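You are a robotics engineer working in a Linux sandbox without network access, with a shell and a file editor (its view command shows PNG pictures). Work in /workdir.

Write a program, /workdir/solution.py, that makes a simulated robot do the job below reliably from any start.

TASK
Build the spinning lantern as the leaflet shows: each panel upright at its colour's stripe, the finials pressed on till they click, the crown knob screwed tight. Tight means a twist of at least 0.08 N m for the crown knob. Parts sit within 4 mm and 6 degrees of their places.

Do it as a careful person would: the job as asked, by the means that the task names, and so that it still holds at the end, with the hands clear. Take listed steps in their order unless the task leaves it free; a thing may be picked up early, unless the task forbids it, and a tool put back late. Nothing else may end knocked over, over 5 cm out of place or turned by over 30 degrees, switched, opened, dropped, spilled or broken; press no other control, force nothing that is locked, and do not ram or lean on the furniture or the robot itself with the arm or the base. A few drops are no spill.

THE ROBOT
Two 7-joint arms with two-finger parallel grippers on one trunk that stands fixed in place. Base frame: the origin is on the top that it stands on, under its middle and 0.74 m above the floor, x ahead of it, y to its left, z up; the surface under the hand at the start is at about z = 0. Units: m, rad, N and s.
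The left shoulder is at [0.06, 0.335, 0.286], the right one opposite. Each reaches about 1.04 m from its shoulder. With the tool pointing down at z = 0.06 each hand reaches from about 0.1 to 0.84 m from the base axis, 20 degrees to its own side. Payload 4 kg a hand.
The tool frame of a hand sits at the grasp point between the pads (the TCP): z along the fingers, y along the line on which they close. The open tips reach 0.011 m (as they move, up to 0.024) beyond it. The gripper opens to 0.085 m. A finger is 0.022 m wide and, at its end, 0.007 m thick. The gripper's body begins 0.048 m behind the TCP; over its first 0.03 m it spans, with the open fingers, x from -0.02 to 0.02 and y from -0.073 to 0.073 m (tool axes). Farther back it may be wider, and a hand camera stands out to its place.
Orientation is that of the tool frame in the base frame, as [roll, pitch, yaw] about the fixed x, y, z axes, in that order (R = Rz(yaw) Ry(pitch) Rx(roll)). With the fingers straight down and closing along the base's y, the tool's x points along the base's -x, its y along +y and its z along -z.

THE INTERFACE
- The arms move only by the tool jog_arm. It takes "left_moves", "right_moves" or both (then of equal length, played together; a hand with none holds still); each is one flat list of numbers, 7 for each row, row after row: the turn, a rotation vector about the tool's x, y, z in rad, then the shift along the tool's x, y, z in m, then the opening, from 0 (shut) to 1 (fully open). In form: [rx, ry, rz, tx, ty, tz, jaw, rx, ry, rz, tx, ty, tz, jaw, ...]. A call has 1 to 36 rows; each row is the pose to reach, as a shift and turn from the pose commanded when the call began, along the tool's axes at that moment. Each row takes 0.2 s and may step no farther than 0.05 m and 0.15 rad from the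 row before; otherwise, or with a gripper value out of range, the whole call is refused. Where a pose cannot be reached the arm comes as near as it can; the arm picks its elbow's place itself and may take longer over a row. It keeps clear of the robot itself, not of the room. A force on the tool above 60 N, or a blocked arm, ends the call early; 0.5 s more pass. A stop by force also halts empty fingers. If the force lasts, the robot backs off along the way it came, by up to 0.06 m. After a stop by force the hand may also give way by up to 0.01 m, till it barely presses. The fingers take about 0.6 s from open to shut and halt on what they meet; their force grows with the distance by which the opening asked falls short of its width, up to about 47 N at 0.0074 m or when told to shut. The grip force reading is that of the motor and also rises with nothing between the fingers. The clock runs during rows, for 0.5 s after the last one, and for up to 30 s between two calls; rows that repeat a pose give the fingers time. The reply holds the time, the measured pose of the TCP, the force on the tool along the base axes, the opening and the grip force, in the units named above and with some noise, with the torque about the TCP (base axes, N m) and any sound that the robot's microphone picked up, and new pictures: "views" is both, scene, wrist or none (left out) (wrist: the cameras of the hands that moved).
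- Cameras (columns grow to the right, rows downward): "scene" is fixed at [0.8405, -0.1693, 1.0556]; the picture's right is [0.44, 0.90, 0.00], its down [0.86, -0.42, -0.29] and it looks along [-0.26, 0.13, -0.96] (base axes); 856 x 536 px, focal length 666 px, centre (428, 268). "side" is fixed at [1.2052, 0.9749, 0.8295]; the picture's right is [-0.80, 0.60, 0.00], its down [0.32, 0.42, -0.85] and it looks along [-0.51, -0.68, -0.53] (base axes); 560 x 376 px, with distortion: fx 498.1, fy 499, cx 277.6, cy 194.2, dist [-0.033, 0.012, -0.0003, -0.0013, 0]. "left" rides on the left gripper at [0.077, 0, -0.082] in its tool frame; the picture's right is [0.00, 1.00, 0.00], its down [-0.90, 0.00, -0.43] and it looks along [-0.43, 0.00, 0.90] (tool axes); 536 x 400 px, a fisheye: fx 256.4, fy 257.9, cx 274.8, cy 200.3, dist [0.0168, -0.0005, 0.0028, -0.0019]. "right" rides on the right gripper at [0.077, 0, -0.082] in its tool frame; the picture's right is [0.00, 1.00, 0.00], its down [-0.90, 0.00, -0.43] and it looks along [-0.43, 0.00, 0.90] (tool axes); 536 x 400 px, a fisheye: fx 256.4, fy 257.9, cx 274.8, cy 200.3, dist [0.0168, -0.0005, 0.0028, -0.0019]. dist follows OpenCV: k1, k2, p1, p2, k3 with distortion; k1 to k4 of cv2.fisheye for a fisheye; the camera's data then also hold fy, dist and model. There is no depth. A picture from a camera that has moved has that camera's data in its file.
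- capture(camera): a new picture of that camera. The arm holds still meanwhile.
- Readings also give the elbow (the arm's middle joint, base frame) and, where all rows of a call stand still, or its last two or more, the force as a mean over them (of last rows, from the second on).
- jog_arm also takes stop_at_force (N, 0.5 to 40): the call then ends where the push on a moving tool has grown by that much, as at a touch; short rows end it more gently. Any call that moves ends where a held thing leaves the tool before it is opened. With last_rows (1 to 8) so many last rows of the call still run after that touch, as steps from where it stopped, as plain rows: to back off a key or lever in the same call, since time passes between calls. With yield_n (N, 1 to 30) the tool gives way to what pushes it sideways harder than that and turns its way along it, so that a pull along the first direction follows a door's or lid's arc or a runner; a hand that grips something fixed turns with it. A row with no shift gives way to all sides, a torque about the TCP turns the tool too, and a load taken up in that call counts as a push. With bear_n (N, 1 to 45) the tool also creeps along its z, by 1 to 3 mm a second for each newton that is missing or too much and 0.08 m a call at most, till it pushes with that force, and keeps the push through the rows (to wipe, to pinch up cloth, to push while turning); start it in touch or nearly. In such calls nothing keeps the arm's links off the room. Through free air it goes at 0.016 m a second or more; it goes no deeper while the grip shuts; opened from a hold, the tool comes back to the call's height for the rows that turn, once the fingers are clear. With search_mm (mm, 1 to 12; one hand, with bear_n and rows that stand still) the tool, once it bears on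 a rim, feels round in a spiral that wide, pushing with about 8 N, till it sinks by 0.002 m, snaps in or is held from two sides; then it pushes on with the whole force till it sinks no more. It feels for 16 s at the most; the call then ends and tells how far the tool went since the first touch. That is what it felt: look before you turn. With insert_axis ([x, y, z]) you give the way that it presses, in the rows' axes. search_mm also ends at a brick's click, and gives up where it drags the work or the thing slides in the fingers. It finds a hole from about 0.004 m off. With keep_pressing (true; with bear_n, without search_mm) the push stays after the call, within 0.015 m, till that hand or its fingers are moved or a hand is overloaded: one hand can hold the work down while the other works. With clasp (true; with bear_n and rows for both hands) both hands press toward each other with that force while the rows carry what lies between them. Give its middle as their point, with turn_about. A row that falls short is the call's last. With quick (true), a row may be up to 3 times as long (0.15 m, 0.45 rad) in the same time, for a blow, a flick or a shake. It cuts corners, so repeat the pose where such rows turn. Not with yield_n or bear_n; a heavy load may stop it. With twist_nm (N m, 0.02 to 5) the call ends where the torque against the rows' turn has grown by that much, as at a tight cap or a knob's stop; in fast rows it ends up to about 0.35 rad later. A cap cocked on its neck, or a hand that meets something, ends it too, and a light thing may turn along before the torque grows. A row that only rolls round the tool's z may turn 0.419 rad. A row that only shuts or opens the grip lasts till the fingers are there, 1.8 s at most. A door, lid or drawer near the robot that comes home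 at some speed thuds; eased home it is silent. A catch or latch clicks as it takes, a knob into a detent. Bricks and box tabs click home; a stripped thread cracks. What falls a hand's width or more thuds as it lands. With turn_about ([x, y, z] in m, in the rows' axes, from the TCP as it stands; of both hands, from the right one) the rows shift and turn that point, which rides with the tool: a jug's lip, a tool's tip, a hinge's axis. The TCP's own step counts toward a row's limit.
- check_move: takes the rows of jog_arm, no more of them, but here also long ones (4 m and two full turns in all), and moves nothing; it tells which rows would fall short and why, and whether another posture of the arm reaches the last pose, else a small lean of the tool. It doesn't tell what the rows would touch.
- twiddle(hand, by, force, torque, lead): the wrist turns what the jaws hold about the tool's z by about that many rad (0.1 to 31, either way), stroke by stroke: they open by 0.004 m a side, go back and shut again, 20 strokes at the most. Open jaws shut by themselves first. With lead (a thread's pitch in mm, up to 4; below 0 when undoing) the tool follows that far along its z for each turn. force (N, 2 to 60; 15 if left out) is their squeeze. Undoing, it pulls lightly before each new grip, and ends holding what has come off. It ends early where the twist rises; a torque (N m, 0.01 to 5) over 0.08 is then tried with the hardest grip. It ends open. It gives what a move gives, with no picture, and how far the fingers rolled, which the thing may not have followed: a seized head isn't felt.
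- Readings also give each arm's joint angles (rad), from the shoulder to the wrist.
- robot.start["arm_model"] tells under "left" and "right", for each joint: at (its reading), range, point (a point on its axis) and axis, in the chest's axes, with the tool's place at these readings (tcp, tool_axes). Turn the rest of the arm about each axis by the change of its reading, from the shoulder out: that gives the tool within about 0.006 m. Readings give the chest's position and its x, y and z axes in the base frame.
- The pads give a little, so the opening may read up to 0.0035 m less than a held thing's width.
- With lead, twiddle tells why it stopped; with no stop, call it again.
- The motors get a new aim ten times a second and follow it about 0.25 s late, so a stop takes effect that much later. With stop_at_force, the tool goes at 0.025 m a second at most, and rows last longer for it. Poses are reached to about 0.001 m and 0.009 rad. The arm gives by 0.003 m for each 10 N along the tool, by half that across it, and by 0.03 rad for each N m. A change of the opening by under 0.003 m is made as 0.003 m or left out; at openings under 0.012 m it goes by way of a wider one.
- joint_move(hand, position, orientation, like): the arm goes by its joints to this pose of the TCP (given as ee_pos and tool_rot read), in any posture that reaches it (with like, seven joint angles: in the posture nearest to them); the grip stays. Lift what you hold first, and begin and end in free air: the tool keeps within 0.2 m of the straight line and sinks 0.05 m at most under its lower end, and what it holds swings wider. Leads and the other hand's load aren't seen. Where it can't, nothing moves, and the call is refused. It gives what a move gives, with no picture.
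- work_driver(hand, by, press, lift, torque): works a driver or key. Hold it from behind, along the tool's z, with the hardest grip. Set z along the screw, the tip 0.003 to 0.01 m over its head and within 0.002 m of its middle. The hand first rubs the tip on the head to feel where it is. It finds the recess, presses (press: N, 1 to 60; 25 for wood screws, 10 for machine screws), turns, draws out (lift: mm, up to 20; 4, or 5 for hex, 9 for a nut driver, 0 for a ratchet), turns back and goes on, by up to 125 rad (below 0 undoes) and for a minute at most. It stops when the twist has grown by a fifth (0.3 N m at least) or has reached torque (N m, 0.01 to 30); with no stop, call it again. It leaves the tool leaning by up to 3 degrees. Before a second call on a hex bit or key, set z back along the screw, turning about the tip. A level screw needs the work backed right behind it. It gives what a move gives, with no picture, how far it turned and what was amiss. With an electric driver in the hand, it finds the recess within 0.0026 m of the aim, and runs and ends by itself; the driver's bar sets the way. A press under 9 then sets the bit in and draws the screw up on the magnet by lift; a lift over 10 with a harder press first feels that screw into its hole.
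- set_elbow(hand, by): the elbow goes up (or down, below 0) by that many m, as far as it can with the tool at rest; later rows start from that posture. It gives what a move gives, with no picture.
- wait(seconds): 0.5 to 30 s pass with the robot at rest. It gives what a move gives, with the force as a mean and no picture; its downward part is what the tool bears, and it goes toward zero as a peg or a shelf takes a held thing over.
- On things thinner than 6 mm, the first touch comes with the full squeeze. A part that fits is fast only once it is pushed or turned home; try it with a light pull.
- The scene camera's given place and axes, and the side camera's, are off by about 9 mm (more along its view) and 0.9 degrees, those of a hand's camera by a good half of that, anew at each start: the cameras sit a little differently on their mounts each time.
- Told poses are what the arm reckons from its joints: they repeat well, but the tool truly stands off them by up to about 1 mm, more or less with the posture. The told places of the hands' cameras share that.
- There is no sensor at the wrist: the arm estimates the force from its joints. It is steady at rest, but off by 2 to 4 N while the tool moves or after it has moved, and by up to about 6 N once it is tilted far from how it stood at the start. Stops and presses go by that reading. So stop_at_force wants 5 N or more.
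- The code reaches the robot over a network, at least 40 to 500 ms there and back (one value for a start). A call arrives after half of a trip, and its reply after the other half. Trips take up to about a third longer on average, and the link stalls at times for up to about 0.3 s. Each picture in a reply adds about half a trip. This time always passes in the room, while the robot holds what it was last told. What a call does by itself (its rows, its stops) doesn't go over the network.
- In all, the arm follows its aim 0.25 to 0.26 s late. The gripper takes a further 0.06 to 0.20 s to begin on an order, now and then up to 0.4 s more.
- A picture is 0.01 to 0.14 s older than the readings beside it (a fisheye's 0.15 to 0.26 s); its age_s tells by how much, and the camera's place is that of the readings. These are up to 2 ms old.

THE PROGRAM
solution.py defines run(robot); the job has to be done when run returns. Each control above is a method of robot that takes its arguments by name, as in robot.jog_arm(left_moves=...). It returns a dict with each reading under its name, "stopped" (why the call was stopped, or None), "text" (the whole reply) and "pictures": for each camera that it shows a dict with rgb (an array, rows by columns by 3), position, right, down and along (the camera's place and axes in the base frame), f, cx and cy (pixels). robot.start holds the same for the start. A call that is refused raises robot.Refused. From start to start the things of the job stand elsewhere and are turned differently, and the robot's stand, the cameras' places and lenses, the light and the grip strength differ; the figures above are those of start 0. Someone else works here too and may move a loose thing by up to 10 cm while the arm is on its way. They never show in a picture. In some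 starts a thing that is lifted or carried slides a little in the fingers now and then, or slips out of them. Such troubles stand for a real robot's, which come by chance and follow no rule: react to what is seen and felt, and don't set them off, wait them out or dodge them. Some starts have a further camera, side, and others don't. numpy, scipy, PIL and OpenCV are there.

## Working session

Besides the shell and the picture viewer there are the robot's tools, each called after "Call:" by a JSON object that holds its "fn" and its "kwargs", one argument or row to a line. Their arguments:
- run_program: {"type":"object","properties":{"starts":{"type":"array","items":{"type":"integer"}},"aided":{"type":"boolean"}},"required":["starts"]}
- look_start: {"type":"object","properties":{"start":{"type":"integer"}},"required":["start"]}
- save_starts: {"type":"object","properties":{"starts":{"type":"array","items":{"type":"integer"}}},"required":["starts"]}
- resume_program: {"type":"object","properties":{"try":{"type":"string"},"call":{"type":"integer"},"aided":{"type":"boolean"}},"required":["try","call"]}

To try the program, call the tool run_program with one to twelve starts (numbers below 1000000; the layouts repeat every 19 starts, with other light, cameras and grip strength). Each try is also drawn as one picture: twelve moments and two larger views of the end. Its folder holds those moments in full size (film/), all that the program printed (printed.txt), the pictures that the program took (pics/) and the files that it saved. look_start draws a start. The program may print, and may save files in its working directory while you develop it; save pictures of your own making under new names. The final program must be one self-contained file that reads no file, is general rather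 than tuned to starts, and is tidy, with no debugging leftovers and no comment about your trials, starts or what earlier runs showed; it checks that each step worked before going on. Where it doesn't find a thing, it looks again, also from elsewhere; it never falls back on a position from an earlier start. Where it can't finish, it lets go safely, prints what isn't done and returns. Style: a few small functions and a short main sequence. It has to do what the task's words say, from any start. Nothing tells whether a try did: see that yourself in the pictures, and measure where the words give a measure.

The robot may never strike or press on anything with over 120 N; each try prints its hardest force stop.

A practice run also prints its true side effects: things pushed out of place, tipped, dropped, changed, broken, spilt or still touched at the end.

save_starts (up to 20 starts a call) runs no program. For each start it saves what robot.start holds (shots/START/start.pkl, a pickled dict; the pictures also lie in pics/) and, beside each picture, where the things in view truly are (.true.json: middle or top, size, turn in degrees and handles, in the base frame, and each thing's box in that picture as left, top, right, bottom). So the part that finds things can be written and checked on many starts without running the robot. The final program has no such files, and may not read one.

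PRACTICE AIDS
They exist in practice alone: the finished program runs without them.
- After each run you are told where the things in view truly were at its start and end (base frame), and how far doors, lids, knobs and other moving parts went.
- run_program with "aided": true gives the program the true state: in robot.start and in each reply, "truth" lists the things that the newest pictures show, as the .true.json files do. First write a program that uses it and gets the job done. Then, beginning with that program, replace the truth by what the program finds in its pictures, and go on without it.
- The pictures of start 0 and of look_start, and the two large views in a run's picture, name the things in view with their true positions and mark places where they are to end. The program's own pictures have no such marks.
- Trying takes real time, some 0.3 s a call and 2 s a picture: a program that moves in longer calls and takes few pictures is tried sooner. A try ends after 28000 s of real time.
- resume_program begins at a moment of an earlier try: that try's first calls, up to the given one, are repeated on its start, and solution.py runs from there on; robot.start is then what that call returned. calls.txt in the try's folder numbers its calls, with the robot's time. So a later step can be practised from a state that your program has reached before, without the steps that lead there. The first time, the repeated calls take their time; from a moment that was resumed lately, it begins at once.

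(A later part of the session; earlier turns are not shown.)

View /tmp/a.png

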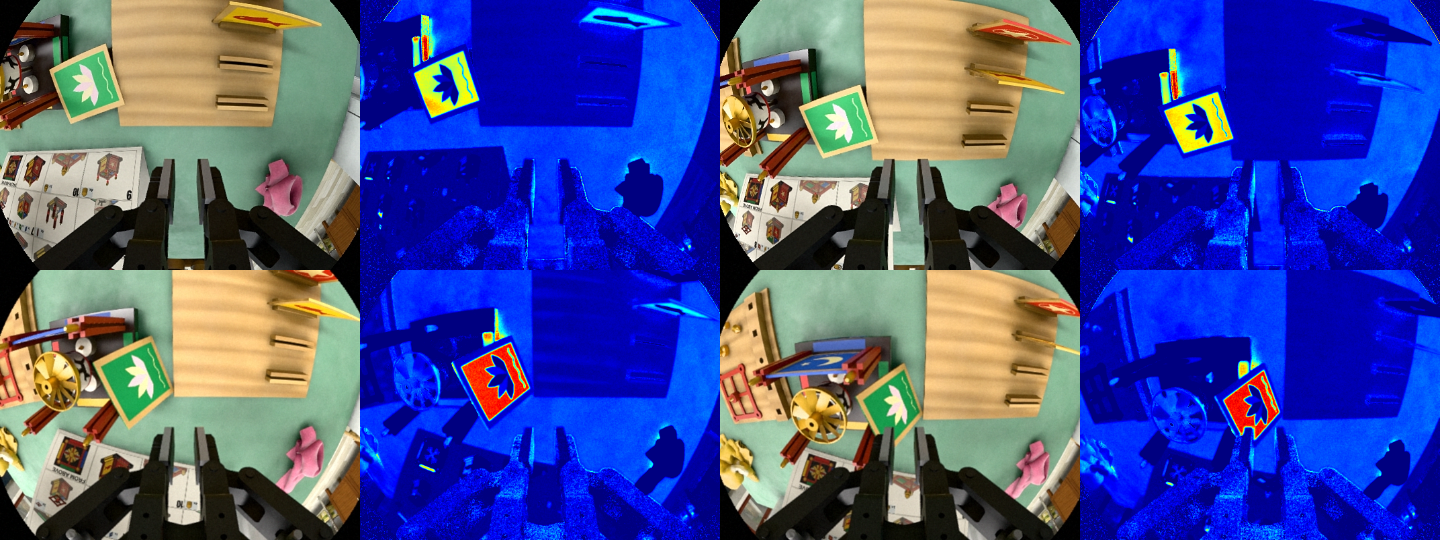

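```bash
cd /workdir; wc -l src/*.py; cat src/a_geom.py src/b_parts.py src/c_vision.py
```

```text
  133 src/a_geom.py
   68 src/b_parts.py
  170 src/c_vision.py
  172 src/c_zfind.py
  154 src/d_arm.py
  226 src/e_bench.py
  122 src/f_plan.py
  351 src/g_job.py
 1396 total
"""Builds the spinning lantern, step by step as its leaflet shows.

Every part is a few convex solids. Their outlines are fitted to the hand cameras' pictures, which
gives each part's pose where it lies, in the fingers and on the lantern.
"""
from contextlib import suppress
from itertools import product

import cv2
import numpy as np
from scipy.spatial import ConvexHull
from scipy.spatial.distance import cdist
from scipy.spatial.transform import Rotation

MM = 0.001
DEG = np.pi / 180
UP = np.array([0.0, 0.0, 1.0])


# ---------------------------------------------------------------- poses (4 x 4 matrices)

def unit(v):
    return v / (np.linalg.norm(v, axis=-1, keepdims=True) + 1e-12)


def shift(x=0.0, y=0.0, z=0.0):
    pose = np.eye(4)
    pose[:3, 3] = x, y, z
    return pose


def turn(x=0.0, y=0.0, z=0.0):
    pose = np.eye(4)
    pose[:3, :3] = Rotation.from_rotvec([x, y, z]).as_matrix()
    return pose


def from_six(six):
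    return shift(*six[:3]) @ turn(*six[3:])


def to_six(pose):
    return np.r_[pose[:3, 3], Rotation.from_matrix(pose[:3, :3]).as_rotvec()]


def inv(pose):
    return np.linalg.inv(pose)


def apply(pose, points):
    return np.asarray(points) @ pose[:3, :3].T + pose[:3, 3]


def yaw_of(pose):
    return np.arctan2(pose[1, 0] - pose[0, 1], pose[0, 0] + pose[1, 1])


def tilt_of(pose):
    return np.arccos(np.clip(pose[2, 2], -1, 1))


def wrap(angle, period=2 * np.pi):
    return (angle + period / 2) % period - period / 2


# ---------------------------------------------------------------- convex solids

class Solid:
    """A convex piece of one tint. Without a tint it only hides what is behind it."""

    def __init__(self, points, tint):
        self.points, self.tint = np.asarray(points, float), tint
        self.planes = np.unique(ConvexHull(self.points).equations.round(7), axis=0)

    def spans(self, height):
        return self.points[:, 2].min() <= height <= self.points[:, 2].max()

    def distance(self, points):
        """How far the points are outside, at least."""
        return (points @ self.planes[:, :3].T + self.planes[:, 3]).max(-1)

    def entry(self, eye, rays):
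        """How far each ray goes till it enters the solid (infinite if it misses)."""
        speed = rays @ self.planes[:, :3].T
        reach = -(self.planes[:, :3] @ eye + self.planes[:, 3]) / np.where(np.abs(speed) < 1e-9, 1e-9, speed)
        first = np.where(speed <= -1e-9, reach, -np.inf).max(1)
        last = np.where(speed > -1e-9, reach, np.inf).min(1)
        return np.where((first <= last) & (last > 0), first, np.inf)

    def rim(self, eye, spacing):
        """Points on the outline as seen from the eye, with the direction out of it."""
        rays = self.points - eye
        ahead = unit(rays.mean(0))
        across = np.linalg.svd(ahead[None])[2][1:]
        flat = rays @ across.T / np.maximum(rays @ ahead, 1e-3)[:, None]
        order = cv2.convexHull(flat.astype(np.float32), returnPoints=False).ravel()
        loop = self.points[np.r_[order, order[0]]]
        steps = np.linalg.norm(np.diff(unit(loop - eye), axis=0), axis=1) + 1e-9
        along = np.r_[0, np.cumsum(steps)]
        at = np.linspace(0, along[-1], max(12, int(along[-1] / spacing)), endpoint=False) + 1e-6
        side = np.searchsorted(along, at) - 1
        edge = loop[side + 1] - loop[side]
        points = loop[side] + edge * ((at - along[side]) / steps[side])[:, None]
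        out = unit(np.cross(points - eye, edge))
        return points, out * np.sign(-out @ ahead)[:, None]


def block(tint, x, y, z, pose=np.eye(4)):
    """A box between the given limits, in mm."""
    return Solid(apply(pose, np.array(np.meshgrid(x, y, z)).reshape(3, -1).T * MM), tint)


def lathe(tint, *profile, at=(0, 0)):
    """A turned solid from (radius, height) pairs, in mm."""
    ring = np.exp(2j * np.pi * np.arange(32) / 32)
    points = [np.c_[at[0] + r * ring.real, at[1] + r * ring.imag, np.full(32, z)] for r, z in profile]
    return Solid(np.vstack(points) * MM, tint)


def disc(tint, radius, low, high, at=(0, 0)):
    return lathe(tint, (radius, low), (radius, high), at=at)


def skin(solids, spacing=5 * MM):
    """Points strewn over the solids' faces."""
    points = []
    for solid in solids:
        for face in solid.points[ConvexHull(solid.points).simplices]:
            count = int(np.ptp(face, axis=0).max() / spacing) + 1
            shares = np.array([(a, b, count - a - b) for a in range(count + 1) for b in range(count + 1 - a)]) / count
            points.append(shares @ face)
    points = np.vstack(points)
    return points[np.unique((points / spacing).round(), axis=0, return_index=True)[1]]


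# ---------------------------------------------------------------- the parts (sizes in mm, origin under the middle)

class Part:
    """A kind of part.

    slices are the heights at which it is searched for and period the turn after which it looks the same (0 if it is round).
    It is gripped across width, with the finger tips at the height tips and told to close by squeeze more than that.
    rack is the height at which it waits in a rack, if it does, cover what hides it there, and lean how far it may be tilted where it waits.
    """

    def __init__(self, name, solids, slices, width=0, tips=0, squeeze=6, period=0, rack=None, cover=(), lean=1):
        self.name, self.solids, self.slices = name, solids, np.array(slices) * MM
        self.width, self.tips, self.squeeze, self.period, self.lean = width * MM, tips * MM, squeeze * MM, period * DEG, lean
        self.racked, self.level, self.cover = rack is not None, (5 if rack is None else rack) * MM, list(cover)
        self.bulk = Solid(np.vstack([solid.points for solid in solids]), None)
        self.size = np.ptp(self.bulk.points, axis=0)
        self.skin = skin(solids)


QUARTERS = [turn(z=k * np.pi / 2) for k in range(4)]
STRIPES = dict(zip(("yellow", "green", "blue", "red"), QUARTERS))
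CORNERS = [(55, 55), (-55, 55), (-55, -55), (55, -55)]


def panel(tint):
    faces = [block(tint, (1.5, 1.55), (-40.5, 40.5), (7, 99), side) for side in QUARTERS[::2]]
    solids = faces + [block(None, (-1.5, 1.5), (-49, 49), (0, 104.95)), block(tint, (-1.5, 1.5), (-49, 49), (104.95, 105))]
    cover = [block(None, (1.5, 2.2), (-40.5, 40.5), (0, 24), side) for side in QUARTERS[::2]]
    return Part(tint + " panel", solids, [30, 85, 95, 104.98], width=3, tips=80, period=180, rack=8, cover=cover, lean=2)


PLINTH = Part("plinth", [block(None, (-78, 78), (-78, 78), (0, 25.9))] + [block(tint, (61, 75), (-42, 42), (25.9, 26), side) for tint, side in STRIPES.items()],
              [25.95], period=360, rack=0, lean=0.01)
LIGHT = Part("tea light", [disc("white", 15, 0, 21.5), lathe("gold", (2, 21.5), (3.3, 26), (0.5, 34))], [8, 20], width=30, tips=10, squeeze=4, lean=12)
SPINDLE = Part("spindle", [disc("steel", 5, 0, 59), disc("white", 8, 59, 62), lathe("steel", (2.5, 62), (2.5, 115), (1, 119))],
               [61], width=5, tips=68, rack=8, lean=2)
DRUM = Part("drum", [disc("white", 28.2, 0, 39.9), disc("dark", 26, 39.9, 39.95), disc("bright", 6.8, 39.95, 40), disc("dark", 3, 40, 40.05)],
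            [20, 39.92], width=56, tips=22, squeeze=4, lean=5)
VANE = Part("vane wheel", [disc("gold", 35.4, 0, 6.7), disc(None, 8, 0, 20.5), disc("dark", 2.9, 20.5, 20.55)], [4], width=16, tips=10, lean=3)
POST = Part("post", [block(None, (-5, 5), (-5, 5), (0, 16)), block("red", (-9, 9), (-9, 9), (16, 126.4)), lathe("gold", (3.4, 126.4), (3.4, 138.9), (1.8, 142.5))],
            [30, 75, 120, 135], width=18, tips=102, period=90, rack=10)
PANELS = {tint: panel(tint) for tint in ("blue", "green", "yellow", "red")}
ROOF = Part("roof frame", [disc("red", 12, 0, 20), disc("gold", 3, 20, 30)] + [disc("red", 11.5, 0, 6, at=corner) for corner in CORNERS]
            + [block("red", x, y, (0, 6), side) for side in QUARTERS for x, y in (((49.2, 60.8), (-55, 55)), ((0, 55), (-3.5, 3.5)))],
            [4], width=24, tips=9, period=90, lean=4)
FINIAL = Part("finial", [lathe("gold", (8, 0), (8, 13.8), (0.7, 22))], [7], width=16, tips=3)
KNOB = Part("crown knob", [disc("gold", 13, 0, 15), lathe("gold", (7, 15), (10.2, 25.7), (0.7, 37.3))], [10], width=26, tips=3)
KIT = {POST: 4, ROOF: 1, DRUM: 1, VANE: 1, **dict.fromkeys(PANELS.values(), 1), LIGHT: 2, SPINDLE: 1, KNOB: 1, FINIAL: 4}

# The hand without its fingers, in the tool frame.
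HAND = [block(None, (-31, 31), (-43, 43), (-100, -63)), disc(None, 39, -150, -90), disc(None, 48, -360, -150),
        block(None, (-62, -30), (-22, 22), (-118, -68)), block(None, (30, 96), (-18, 18), (-112, -76)), block(None, (30, 92), (-46, 46), (-200, -135))]


def finger_reach(gap):
    """How far the finger tips stand beyond the TCP; they swing forward as they close."""
    return 57.15 * MM * np.sqrt(1 - ((gap / 2 - 5 * MM) / (57.15 * MM)) ** 2) - 32.6 * MM


def fingers(gap):
    """Both fingers with their links, in the tool frame."""
    tip, pad = finger_reach(gap) / MM, gap / 2 / MM
    sections = ([(11, pad, pad + 7, tip), (11, pad, pad + 14, tip - 38)],
                [(14, pad + 1, pad + 22, tip - 35), (19.5, pad + 1, pad + 30, tip - 50), (19.5, 7, 63 + 0.25 * pad, -75)])
    return [Solid(apply(side, np.array([(x, y, z) for half, *ys, z in section for x in (-half, half) for y in ys]) * MM), None)
            for side in QUARTERS[::2] for section in sections]

# ---------------------------------------------------------------- pictures

GAMMA = 2.2
BLUR = 0.15  # pixels by which all edges of a picture may seem to lie farther in or out


def tint_score(tint, rgb):
    """How much of a tint the colours have; it steps down across an outline of that tint."""
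    r, g, b = np.moveaxis(rgb + 12.0, -1, 0)
    if tint == "red":
        return (r - g) / (r + g)
    if tint == "green":
        return (2 * g - r - b) / (2 * g + r + b) * 1.5
    if tint == "blue":
        return (2 * b - r - g) / (2 * b + r + g)
    if tint == "yellow":
        return (np.minimum(r, g) - b) / 255
    if tint == "gold":
        return (np.minimum(r, g) - b) / (np.minimum(r, g) + b)
    if tint == "white":
        least = np.minimum(np.minimum(r, g), b)
        return 0.6 * least / np.maximum(np.maximum(r, g), b) + 0.3 * np.log(least / 255)
    if tint == "grey":
        return np.minimum(np.minimum(r, g), b) / np.maximum(np.maximum(r, g), b)
    return np.log((r + g + b) / 765) / (2 if tint == "bright" else -2)


class View:
    """A picture with its camera's pose and lens."""

    def __init__(self, picture, pose):
        self.rgb, self.pose = picture["rgb"].astype(np.float32), pose
        self.focal = np.array([picture["f"], picture.get("fy", picture["f"])])
        self.centre = np.array([picture["cx"], picture["cy"]])
        self.fisheye = picture["dist"] if picture.get("model") == "fisheye" else None
        self.hands, self.blockers, self.likeness = [], [], {}

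    def behind(self, things):
        """The view, with the hands and these things marked as hiding what is behind them."""
        self.blockers = self.hands + [(thing.part.solids, thing.pose) for thing in things]
        return self

    def project(self, points):
        local = (points - self.pose[:3, 3]) @ self.pose[:3, :3]
        if self.fisheye is None:
            return local[..., :2] / local[..., 2:] * self.focal + self.centre
        off = np.hypot(local[..., 0], local[..., 1]) + 1e-12
        angle = np.arctan2(off, local[..., 2]).clip(0, 1.45)
        bent = angle * np.polyval(np.r_[self.fisheye[::-1], 1], angle ** 2)
        return local[..., :2] * (bent / off)[..., None] * self.focal + self.centre

    def shows(self, pixels, margin=3):
        height, width = self.rgb.shape[:2]
        inside = np.all((pixels > margin) & (pixels < [width - margin, height - margin]), axis=-1)
        if self.fisheye is not None:
            inside &= np.linalg.norm(pixels - self.centre, axis=-1) < 0.49 * width - margin
        return inside

    def colours(self, pixels):
        pixels = pixels.astype(np.float32)
        return cv2.remap(self.rgb, pixels[..., 0], pixels[..., 1], cv2.INTER_CUBIC, borderMode=cv2.BORDER_REPLICATE).clip(0, 255)


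def outline(view, solids, pose):
    """The visible outline of a part: points in its own frame, their tints and their normals in the picture."""
    eye = apply(inv(pose), view.pose[:3, 3])
    pixel = 1 / view.focal[0]
    rims = [(solid, *solid.rim(eye, 2.5 * pixel)) for solid in solids if solid.tint]
    owner = np.concatenate([[solids.index(solid)] * len(points) for solid, points, _ in rims])
    points, out = (np.vstack([rim[k] for rim in rims]) for k in (1, 2))
    palette = np.array([solid.tint or "" for solid in solids])
    tints = palette[owner]
    rays, depth = unit(points - eye), np.linalg.norm(points - eye, axis=1)
    outer = rays + 2 * pixel * out
    others = owner != np.arange(len(solids))[:, None]
    hidden = np.array([solid.entry(eye, rays) for solid in solids]) < depth - 0.4 * MM
    beside = np.where(others, [solid.entry(eye, outer) - 1e-7 * k for k, solid in enumerate(solids)], np.inf)
    crowded = (beside < depth - 2 * MM) & [solid.distance(points) > 0.2 * MM for solid in solids]
    alike = np.isfinite(beside.min(0)) & (palette[beside.argmin(0)] == tints)
    keep = ~(np.any(others & (hidden | crowded), axis=0) | alike)
    for blockers, where in view.blockers:
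        local = inv(where) @ pose
        for solid in blockers:
            for probe in (rays - 2 * pixel * out, outer):
                keep &= solid.entry(apply(local, eye), probe @ local[:3, :3].T) > depth + 2 * MM
    pixels = view.project(apply(pose, points))
    ahead = view.project(apply(pose, points + 0.1 * MM * np.cross(rays, out))) - pixels
    normals = unit(ahead[:, ::-1] * [1, -1])
    normals *= np.sign(np.sum(normals * (view.project(apply(pose, points + 0.1 * MM * out)) - pixels), 1))[:, None]
    keep &= view.shows(pixels)
    return points[keep], tints[keep], pixels[keep], normals[keep]


def find_edges(view, tints, pixels, normals, reach):
    """For each outline pixel, the offset along its normal to the best edge of its tint, and that edge's weight."""
    offsets = np.arange(-reach - 2.5, reach + 2.75, 0.5)
    line = pixels[:, None] + offsets[:, None] * normals[:, None]
    sideways = normals[:, None, ::-1] * [1, -1]
    colours = sum(view.colours(line + k * sideways) for k in (-1, 0, 1)) / 3
    scores = np.zeros(colours.shape[:2])
    for tint in set(tints):
        scores[tints == tint] = tint_score(tint, colours[tints == tint])
    contrast = scores[:, :-6] - scores[:, 6:]
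    contrast[tints == "steel"] = np.abs(contrast[tints == "steel"])
    light = 255 * (colours / 255) ** GAMMA
    step = unit(light[:, :-6] - light[:, 6:])[:, 2:-2]
    rise = light[:, 2:-4] - light[:, 4:-2]
    before, slope, after = (np.sum(rise[:, 2 + k:rise.shape[1] - 2 + k] * step, -1) for k in (-1, 0, 1))
    sharp = np.linalg.norm(colours[:, 4:-6] - colours[:, 6:-4], axis=-1)
    peak = (slope >= before) & (slope >= after) & (slope > 0)
    weight = np.clip(contrast[:, 2:-2] / 0.12, 0, 1) * np.clip(sharp / 8, 0, 1) * peak
    merit = weight * np.sqrt(np.clip(contrast[:, 2:-2], 0, 0.4)) / (1 + (offsets[5:-5] / reach) ** 2)
    best = np.arange(len(pixels)), merit.argmax(1)
    fine = 0.25 * (after - before)[best] / np.maximum((2 * slope - before - after)[best], 1e-6)
    return offsets[5:-5][best[1]] + fine.clip(-0.25, 0.25), weight[best]


class Fit:
    """A fitted pose, and the share of the outline that the pictures bear out."""

    def __init__(self, pose, support, count):
        self.pose, self.support, self.count = pose, support, count


def settle(views, solids, arrange, freedoms, reaches):
    """Finds the x, kept near 0, for which the outline at the pose arrange(x) lies on the pictures' edges."""
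    x = np.zeros(freedoms)
    for reach in reaches:
        found = []
        for view in views:
            points, tints, pixels, normals = outline(view, solids, arrange(x))
            if len(points):
                offsets, weights = find_edges(view, tints, pixels, normals, reach)
                found.append((view, points, normals, pixels + offsets[:, None] * normals, weights))
        if not found:
            return Fit(arrange(x), 0.0, 0)

        def misfit(pose):
            return np.concatenate([np.sum((v.project(apply(pose, p)) - goal) * n, 1) for v, p, n, goal, _ in found])

        weights = np.concatenate([f[4] for f in found])
        errors = misfit(arrange(x))
        slopes = np.array([misfit(arrange(x + 0.01 * axis)) - errors for axis in np.eye(freedoms)]).T / 0.01
        slopes, step = np.c_[slopes, np.full(len(errors), BLUR)], np.zeros(freedoms + 1)
        for scale in np.geomspace(reach, max(0.15 * reach, 0.4), 6):
            trust = weights / (1 + ((errors + slopes @ step) / scale) ** 2) ** 2 / max(1, 0.25 * reach) ** 2
            step = -np.linalg.solve(slopes.T * trust @ slopes + np.eye(freedoms + 1), slopes.T @ (trust * errors) + np.r_[x, 0])
        x += step[:-1]
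    return Fit(arrange(x), float(np.mean(weights / (1 + misfit(arrange(x)) ** 4))), len(weights))


def fit(views, solids, start, slack, reaches=(8, 5, 3, 2, 2), frame=None):
    """Fits a part's pose. slack tells how free it is along (mm) and about (degrees) the axes of frame, by default its own."""
    frame = start if frame is None else frame
    scale, local = np.asarray(slack) * np.repeat([MM, DEG], 3), inv(frame) @ start
    return settle(views, solids, lambda x: frame @ from_six(x * scale) @ local, 6, reaches)


def fit_camera(views, plinth):
    """Fits the plinth together with the camera's seat on the hand that took the views; gives both."""
    scale = np.r_[4 * MM, 4 * MM, 6 * MM, 0.6 * DEG, 0.6 * DEG, 0.6 * DEG, 10 * MM, 10 * MM, 5 * DEG]

    def arrange(x):
        x = x * scale
        for view in views:
            view.pose = view.tool @ MOUNT @ from_six(x[:6])
        return plinth @ shift(*x[6:8]) @ turn(z=x[8])

    return settle(views, PLINTH.solids, arrange, 9, (14, 12, 8, 6, 4, 3, 2, 2)), inv(views[0].tool) @ views[0].pose
```

```bash
cd /workdir; cat src/c_zfind.py src/d_arm.py
```

```text
# ---------------------------------------------------------------- searching

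TABLE = np.array([[0.36, -0.56], [0.76, 0.64]])
CELL = 2 * MM
LIKENESS = {"red": (0.2, 0.4), "green": (0.2, 0.35), "blue": (0.1, 0.3), "yellow": (0.17, 0.32), "gold": (0.2, 0.4),
            "white": (0.25, 0.45), "steel": (0.65, 0.85), "dark": (0.3, 0.55)}


class Thing:
    """A part, where it is, and the views that showed it there."""

    def __init__(self, part, pose, views=()):
        self.part, self.pose, self.views = part, pose, list(views)

    @property
    def middle(self):
        return apply(self.pose, (0, 0, 0.45 * self.part.size[2]))

    @property
    def skin(self):
        return apply(self.pose, self.part.skin)

    def covers(self, point):
        return self.part.bulk.distance(apply(inv(self.pose), point)) < 5 * MM


def around(point, radius):
    return np.asarray(point[:2]) + [[-radius], [radius]]


def likeness(view, tint, known=()):
    """How like the tint each pixel looks, leaving out the known things of that tint."""
    key = tint, len(known)
    if key not in view.likeness:
        view.likeness[key] = np.interp(tint_score(tint.replace("steel", "grey"), view.rgb), LIKENESS[tint], (0, 1)).astype(np.float32)
        for points in (apply(thing.pose, solid.points) for thing in known for solid in thing.part.solids if solid.tint == tint):
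            hull = cv2.convexHull(view.project(points).round().astype(np.int32))
            cv2.polylines(cv2.fillConvexPoly(view.likeness[key], hull, 0), [hull], True, 0, 3)
    return view.likeness[key]


def tint_map(views, tint, points, known=()):
    """How like the tint a level grid of points looks, as a mean over the views that show it."""
    total, weight = 0.0, 1e-6
    for view in views:
        coarse = cv2.resize(points, None, fx=0.25, fy=0.25, interpolation=cv2.INTER_AREA)
        pixels = view.project(coarse)
        trust = view.shows(pixels) / np.sum((coarse - view.pose[:3, 3]) ** 2, axis=-1)
        fine = cv2.resize(np.dstack([pixels, trust]).astype(np.float32), points.shape[1::-1])
        total = total + fine[..., 2] * cv2.remap(likeness(view, tint, known), fine[..., 0], fine[..., 1], cv2.INTER_LINEAR)
        weight = weight + fine[..., 2]
    return total / weight


def level_grid(zone, height):
    rows, columns = 4 * np.ceil((zone[1] - zone[0]) / (4 * CELL)).astype(int)
    return np.dstack([*np.mgrid[:rows, :columns] * CELL + zone[0][:, None, None], np.full((rows, columns), height)])


def stencil(part, height, tint, yaw):
    """The part's cross-section in that tint, less a band round it; it sums to zero."""
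    half = int(np.hypot(*part.size[:2]) / 2 / CELL) + 6
    x, y = np.mgrid[-half:half + 1, -half:half + 1] * CELL
    points = apply(turn(z=-yaw), np.dstack([x, y, np.full_like(x, height)]))
    inside = np.any([solid.distance(points) < CELL / 3 for solid in part.solids if solid.tint == tint], axis=0)
    near, far = (cv2.dilate(inside.astype(np.uint8), cv2.getStructuringElement(cv2.MORPH_ELLIPSE, (size, size))) for size in (3, 9))
    return (inside / inside.sum() - (far - near) / np.sum(far - near)).astype(np.float32)


def likely_places(views, part, zone, count):
    """Rough upright poses where the pictures look most like the part, best first."""
    x, y, _ = level_grid(zone, 0.0).transpose(2, 0, 1)
    maps = {(height, tint): tint_map(views, tint, level_grid(zone, part.level + height))
            for height in part.slices for tint in {solid.tint for solid in part.solids if solid.tint in LIKENESS and solid.spans(height)}}
    yaws = np.arange(0, part.period or 1e-3, (10 if part is PLINTH else 5) * DEG)
    scores = np.array([np.mean([cv2.filter2D(likeness, -1, stencil(part, *key, yaw), borderType=cv2.BORDER_REPLICATE)
                                for key, likeness in maps.items()], axis=0) for yaw in yaws])
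    best, places = scores.max(0), []
    while len(places) < count and best.max() > 0.05:
        cell = np.unravel_index(best.argmax(), best.shape)
        places.append(shift(x[cell], y[cell], part.level) @ turn(z=yaws[scores[:, cell[0], cell[1]].argmax()]))
        best[np.hypot(x - x[cell], y - y[cell]) < 0.7 * part.size[:2].max()] = 0
    return places


def is_lying(pose):
    return tilt_of(pose) > 1


def is_tumbled(part, pose):
    """Tells whether a part is neither in its rack nor, if it has none, nearly level on the table or a board."""
    if part.racked:
        return tilt_of(pose) > 8 * DEG or abs(pose[2, 3] - part.level) > 3 * MM
    return apply(pose, part.bulk.points)[:, 2].min() > 14 * MM or 25 * DEG < tilt_of(pose) < 80 * DEG


def refit(views, part, pose, reaches=(8, 5, 3, 2, 2), rise=4, twist=20):
    """Fits a part that rests on something, in the nearest views that show it."""
    middle = Thing(part, pose).middle
    views = sorted((view for view in views if view.shows(view.project(middle))), key=lambda view: np.linalg.norm(view.pose[:3, 3] - middle))
    if is_tumbled(part, pose):
        return fit(views[:4], part.solids, pose, (4, 4, rise, rise, rise, 5), reaches, shift(*middle))
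    lean = 0.5 if is_lying(pose) else part.lean
    return fit(views[:4], part.solids + part.cover, pose, (6, 6, 0.05 if part.racked else rise, lean, lean, twist), reaches, shift(*middle))


def fit_at(views, part, place):
    """The best fit at a rough place; the small round parts may have toppled."""
    starts = [place]
    if part in (FINIAL, KNOB):
        starts += [place @ shift(z=part.width / 2) @ turn(z=way * DEG) @ turn(y=np.pi / 2) @ shift(z=-part.slices[0]) for way in range(0, 360, 45)]
    if part is POST:
        starts = [place @ turn(z=yaw * DEG) for yaw in (0, 30, 60)]
    if part in PANELS.values():
        starts = [place @ shift(x=aside * MM) @ turn(z=yaw * DEG) for aside in (-5, 0, 5) for yaw in (-12, 0, 12)]
    best = max((refit(views, part, start, (9, 6, 4, 3)) for start in starts), key=lambda found: found.support)
    return refit(views, part, best.pose, (4, 3, 2, 2))


def search(views, part, zone, known, count=1):
    """Up to count things of a kind, none of them where a known thing is."""
    places = [place for place in likely_places(views, part, zone, count + 20) if not any(thing.covers(Thing(part, place).middle) for thing in known)]
    things = []
    for found in sorted((fit_at(views, part, place) for place in places[:count + 4]), key=lambda found: -found.support):
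        thing = Thing(part, found.pose, views)
        thing.support = found.support  #DBG
        if found.support > 0.52 and found.count > 25 and not any(other.covers(thing.middle) for other in known + things):
            things.append(thing)
    return things[:count]


def swarm(volume, zone, inside, outside, random):
    """The pose that puts the inside points where the volume is full and the outside ones where it is empty, by breeding the best guesses."""
    probes = np.vstack([inside, outside])
    weights = np.r_[np.full(len(inside), 1 / len(inside)), np.full(len(outside), -0.7 / len(outside))]
    odds = volume.ravel().astype(float) ** 4 + 1e-12
    middles = np.transpose(np.unravel_index(random.choice(odds.size, 4000, p=odds / odds.sum()), volume.shape)).astype(float)
    turns, volume = Rotation.from_quat(random.normal(size=(4000, 4))), np.pad(volume, 1)
    for spread in np.geomspace(1, 0.04, 28):
        spots = (probes @ turns.as_matrix().transpose(0, 2, 1) / CELL + middles[:, None] + 1.5).astype(int).clip(0, np.array(volume.shape) - 1)
        best = np.argsort(-volume[spots[..., 0], spots[..., 1], spots[..., 2]] @ weights)[:150].repeat(10)
        noise = spread * random.normal(size=(len(best), 6)) * (np.arange(len(best)) % 10 > 0)[:, None]
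        middles, turns = middles[best] + noise[:, :3] * (0.1 * np.ptp(inside, axis=0).max() / CELL), Rotation.from_rotvec(0.3 * noise[:, 3:]) * turns[best]
    return shift(*zone[0]) @ shift(*middles[0] * CELL) @ turn(*turns[0].as_rotvec())


def search_tumbled(views, part, zone, known):
    """A thing of a kind that lies or leans anyhow, as a list; it is empty if the views show none."""
    tint, random = next(solid.tint for solid in part.solids if solid.tint), np.random.default_rng(0)
    body = [solid for solid in part.solids if solid.tint == tint]
    points = skin(body, part.size.max() / 30)
    middle, size = (points.min(0) + points.max(0)) / 2, np.ptp(points, axis=0)
    grown = middle + (points - middle) * (1 + 12 * MM / size * (size > 5 * MM))
    grown = grown[np.min([solid.distance(grown) for solid in body], axis=0) > 3 * MM]
    inside, outside = (random.permutation(points)[:130] - middle for points in (points, grown))
    volume = np.dstack([tint_map(views, tint, level_grid(zone, height), known) for height in np.arange(0, 0.21, CELL)]) ** 2
    views = [view.behind(known) for view in views]
    for _ in range(3):
        rough = swarm(volume, zone, inside, outside, random)
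        starts = [rough @ turn(x=way * np.pi / 2) @ side @ shift(*-middle) for way in range(4) for side in (np.eye(4), turn(z=np.pi / 4))]
        best = max((fit(views, part.solids, start, (4,) * 6, (8, 6, 4, 3), rough) for start in starts), key=lambda found: found.support)
        found = fit(views, part.solids, best.pose, (3,) * 6, (4, 3, 2, 2), rough)
        thing = Thing(part, found.pose, views)
        thing.support = found.support  #DBG
        log('   tumbled?', part.name, s6(found.pose), '%.2f/%d' % (found.support, found.count))  #DBG
        if found.support > 0.55 and found.count > 40:
            return [thing]
        spots = ((apply(rough, points - middle) - np.r_[zone[0], 0]) / CELL).round().astype(int)
        volume[tuple(slice(max(0, low - 2), high + 3) for low, high in zip(spots.min(0), spots.max(0)))] = 0
    return []


# ---------------------------------------------------------------- arms

WIDEST = 0.085
DOWN = turn(y=np.pi)
MOUNT = shift(0.077, 0, -0.0815) @ turn(y=-25.5 * DEG) @ turn(z=np.pi / 2)
UPPER_ARM, FOREARM, WRIST = 0.421, 0.314, 0.31
HULL = skin(HAND + fingers(WIDEST), 25 * MM)


def hand_pose(position, yaw):
    """The fingers straight down; at yaw 0 the camera is on the robot's side."""
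    return shift(*position) @ turn(z=yaw) @ DOWN


def upright(pose):
    return hand_pose(pose[:3, 3], yaw_of(pose @ DOWN))


def raised(pose, height):
    return shift(z=height) @ pose


def apart(hand, other):
    """How much room there is between two hands."""
    return cdist(apply(hand, HULL), apply(other, HULL)).min()


class Arm:
    """One arm with its gripper and camera. aim is the pose that it was last told, bound how far to the right its wrist may go."""

    def __init__(self, robot, name, readings):
        self.robot, self.name, self.readings = robot, name, readings
        self.side = 1 if name == "left" else -1
        self.shoulder = np.array([0.06, 0.335 * self.side, 0.286])
        self.rest, self.bound = hand_pose((0.34, 0.36 * self.side, 0.36), np.pi), -0.4
        self.camera, self.opening, self.load, self.heard = MOUNT, WIDEST, None, ""
        self.aim = self.pose

    def read(self, reply):
        """Takes in a reply, whose readings both arms share; gives why the call stopped, if it did."""
        self.reply = reply  #DBG
        self.readings.update(reply)
        self.heard += str(reply.get("heard") or "")
        return reply["stopped"] or ""

    @property
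    def pose(self):
        return shift(*self.readings[self.name + "_ee_pos"]) @ turn(*Rotation.from_euler("xyz", self.readings[self.name + "_tool_rot"]).as_rotvec())

    @property
    def gap(self):
        return self.readings[self.name + "_finger_gap"]

    @property
    def held(self):
        """The load where it is now."""
        return Thing(self.load.part, self.pose @ self.load.pose)

    @property
    def swivel(self):
        """How far the elbow has swung out of the upright plane through shoulder and wrist."""
        span = unit(apply(self.pose, (0, 0, -WRIST)) - self.shoulder)
        left, elbow = unit(np.cross(UP, span)), self.readings[self.name + "_elbow"] - self.shoulder
        return np.arctan2(elbow @ left, elbow @ np.cross(span, left))

    def posture(self, pose):
        """With the elbow up: the wrist's distance and bearing from the shoulder, its bend, and its twist from mid-travel."""
        span = apply(pose, (0, 0, -WRIST)) - self.shoulder
        stretch, bearing = np.linalg.norm(span), np.arctan2(span[1], span[0])
        slope = np.arcsin(span[2] / stretch) - np.arccos(np.clip((stretch ** 2 + FOREARM ** 2 - UPPER_ARM ** 2) / (2 * stretch * FOREARM), -1, 1))
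        forearm = np.array([np.cos(bearing), np.sin(bearing), np.tan(slope)]) * np.cos(slope) @ pose[:3, :3]
        return stretch, bearing, np.arccos(np.clip(forearm[2], -1, 1)), np.arctan2(forearm[1], forearm[0])

    def strain(self, pose):
        """0 for an easy pose, 10 and more for one at the arm's limits or out of bounds; twisting swings the elbow out."""
        stretch, _, bend, twist = self.posture(pose)
        return (np.interp(stretch, (0.35, 0.42, 0.66, 0.7, 0.722, 0.735, 0.9), (10, 0, 0, 0.3, 1.5, 10, 50))
                + np.interp(bend, (0.25, 0.5, 1.8, 1.95, 2.05), (10, 0, 0, 1, 10))
                + np.interp(abs(twist), (0, 1.6, 2.3, 2.55, 2.7), (0, 0.05, 0.25, 1, 10))
                + np.interp(self.bound - apply(pose, (0, 0, -WRIST))[1] + 0.1 * max(0, twist), (-0.07, 0, 0.04), (0, 0.6, 10)))

    def play(self, poses, **options):
        """Runs through the poses; tells whether it stopped early."""
        rows = [np.r_[to_six(inv(self.aim) @ pose)[[3, 4, 5, 0, 1, 2]], self.opening / WIDEST] for pose in poses]
        reason = self.read(self.robot.jog_arm(**{self.name + "_moves": np.concatenate(rows).tolist()}, **options))
        miss = to_six(inv(poses[-1]) @ self.pose)
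        stopped = bool(reason) or np.linalg.norm(miss[:3]) > 12 * MM or np.linalg.norm(miss[3:]) > 4 * DEG
        if "row's line" in reason:
            line = [pose for first, last in zip([self.aim] + poses, poses) for pose in self.path(first, last, 0.3 * MM)]
            self.aim = min(line, key=lambda pose: np.linalg.norm((pose - self.pose)[:3, 3]))
        else:
            self.aim = self.pose if stopped else poses[-1]
        st(self, 'play%d %s' % (len(poses), {k: v for k, v in options.items() if k != 'insert_axis'} or ''), stopped and not reason)  #DBG
        return stopped

    def path(self, start, goal, step):
        """Poses along a straight line, with the wrist turning the way that stays within its travel."""
        change = np.subtract(self.posture(upright(goal)), self.posture(upright(start)))
        yaw = change[1] + change[3]
        lean = to_six(inv(start) @ turn(z=-yaw) @ goal)[3:]
        line = goal[:3, 3] - start[:3, 3]
        count = int(max(np.linalg.norm(line) / step, (abs(yaw) + np.linalg.norm(lean)) / 0.145)) + 1
        poses = []
        for part in np.arange(1, count + 1) / count:
            poses.append(turn(z=yaw * part) @ start @ turn(*lean * part))
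            poses[-1][:3, 3] = start[:3, 3] + line * part
        return poses

    def through(self, goals, step):
        """Poses from the aim through the goals, with a pause at each."""
        return [pose for start, goal in zip([self.aim, *goals], goals) for pose in self.path(start, goal, step) + [goal]]

    def move(self, *goals, step=0.045):
        """Goes through the goals in straight lines, more gently with a load, and keeps the elbow up; tells whether it got there."""
        poses = self.through(goals, min(step, 0.025) if self.load else step)
        turned = np.cumsum(np.abs(wrap(np.diff([yaw_of(pose @ DOWN) for pose in [self.aim] + poses]))))
        legs = turned // 1.1 + np.arange(len(poses)) // 36
        for leg in np.unique(legs):
            if self.play([pose for pose, own in zip(poses, legs == leg) if own]):
                return False
            if abs(self.swivel) > 0.28:
                before = self.swivel  #DBG
                self.read(self.robot.set_elbow(hand=self.name, by=0.15))
                st(self, 'ELBOW %.2f -> %.2f' % (before, self.swivel))  #DBG
        error = to_six(inv(self.aim) @ self.pose)
        self.aim = self.aim @ from_six(error * (1 if np.linalg.norm(error[:3]) > 1.5 * MM else 0.3))
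        return True

    def feel(self, *legs, force=8):
        """Goes down through the legs, each a goal and a step for each row, till it touches; tells whether it did."""
        poses = [self.aim]
        for goal, step in legs:
            if goal[2, 3] < poses[-1][2, 3]:
                poses += self.path(poses[-1], goal, step)
        touched = any(self.play(poses[first:first + 36], stop_at_force=force) for first in range(1, len(poses), 36))
        lag = (self.pose - self.aim)[2, 3]
        if lag > 2.5 * MM:
            self.aim = raised(self.aim, lag)
        return touched or lag > 2.5 * MM

    def grip(self, opening):
        self.opening = float(np.clip(opening, 0, WIDEST))
        self.play([self.aim])

    def holds(self, part):
        return self.readings[self.name + "_gripper_force"] > 3 and 0.5 * part.width < self.gap < part.width + 1.5 * MM

    def snap(self):
        view = View(self.robot.capture(camera=self.name)["pictures"][self.name], self.pose @ self.camera)
        view.tool, view.hands = self.pose, [(fingers(self.gap), self.pose)]
        keep(self, view)  #DBG
        return view.behind([])
```

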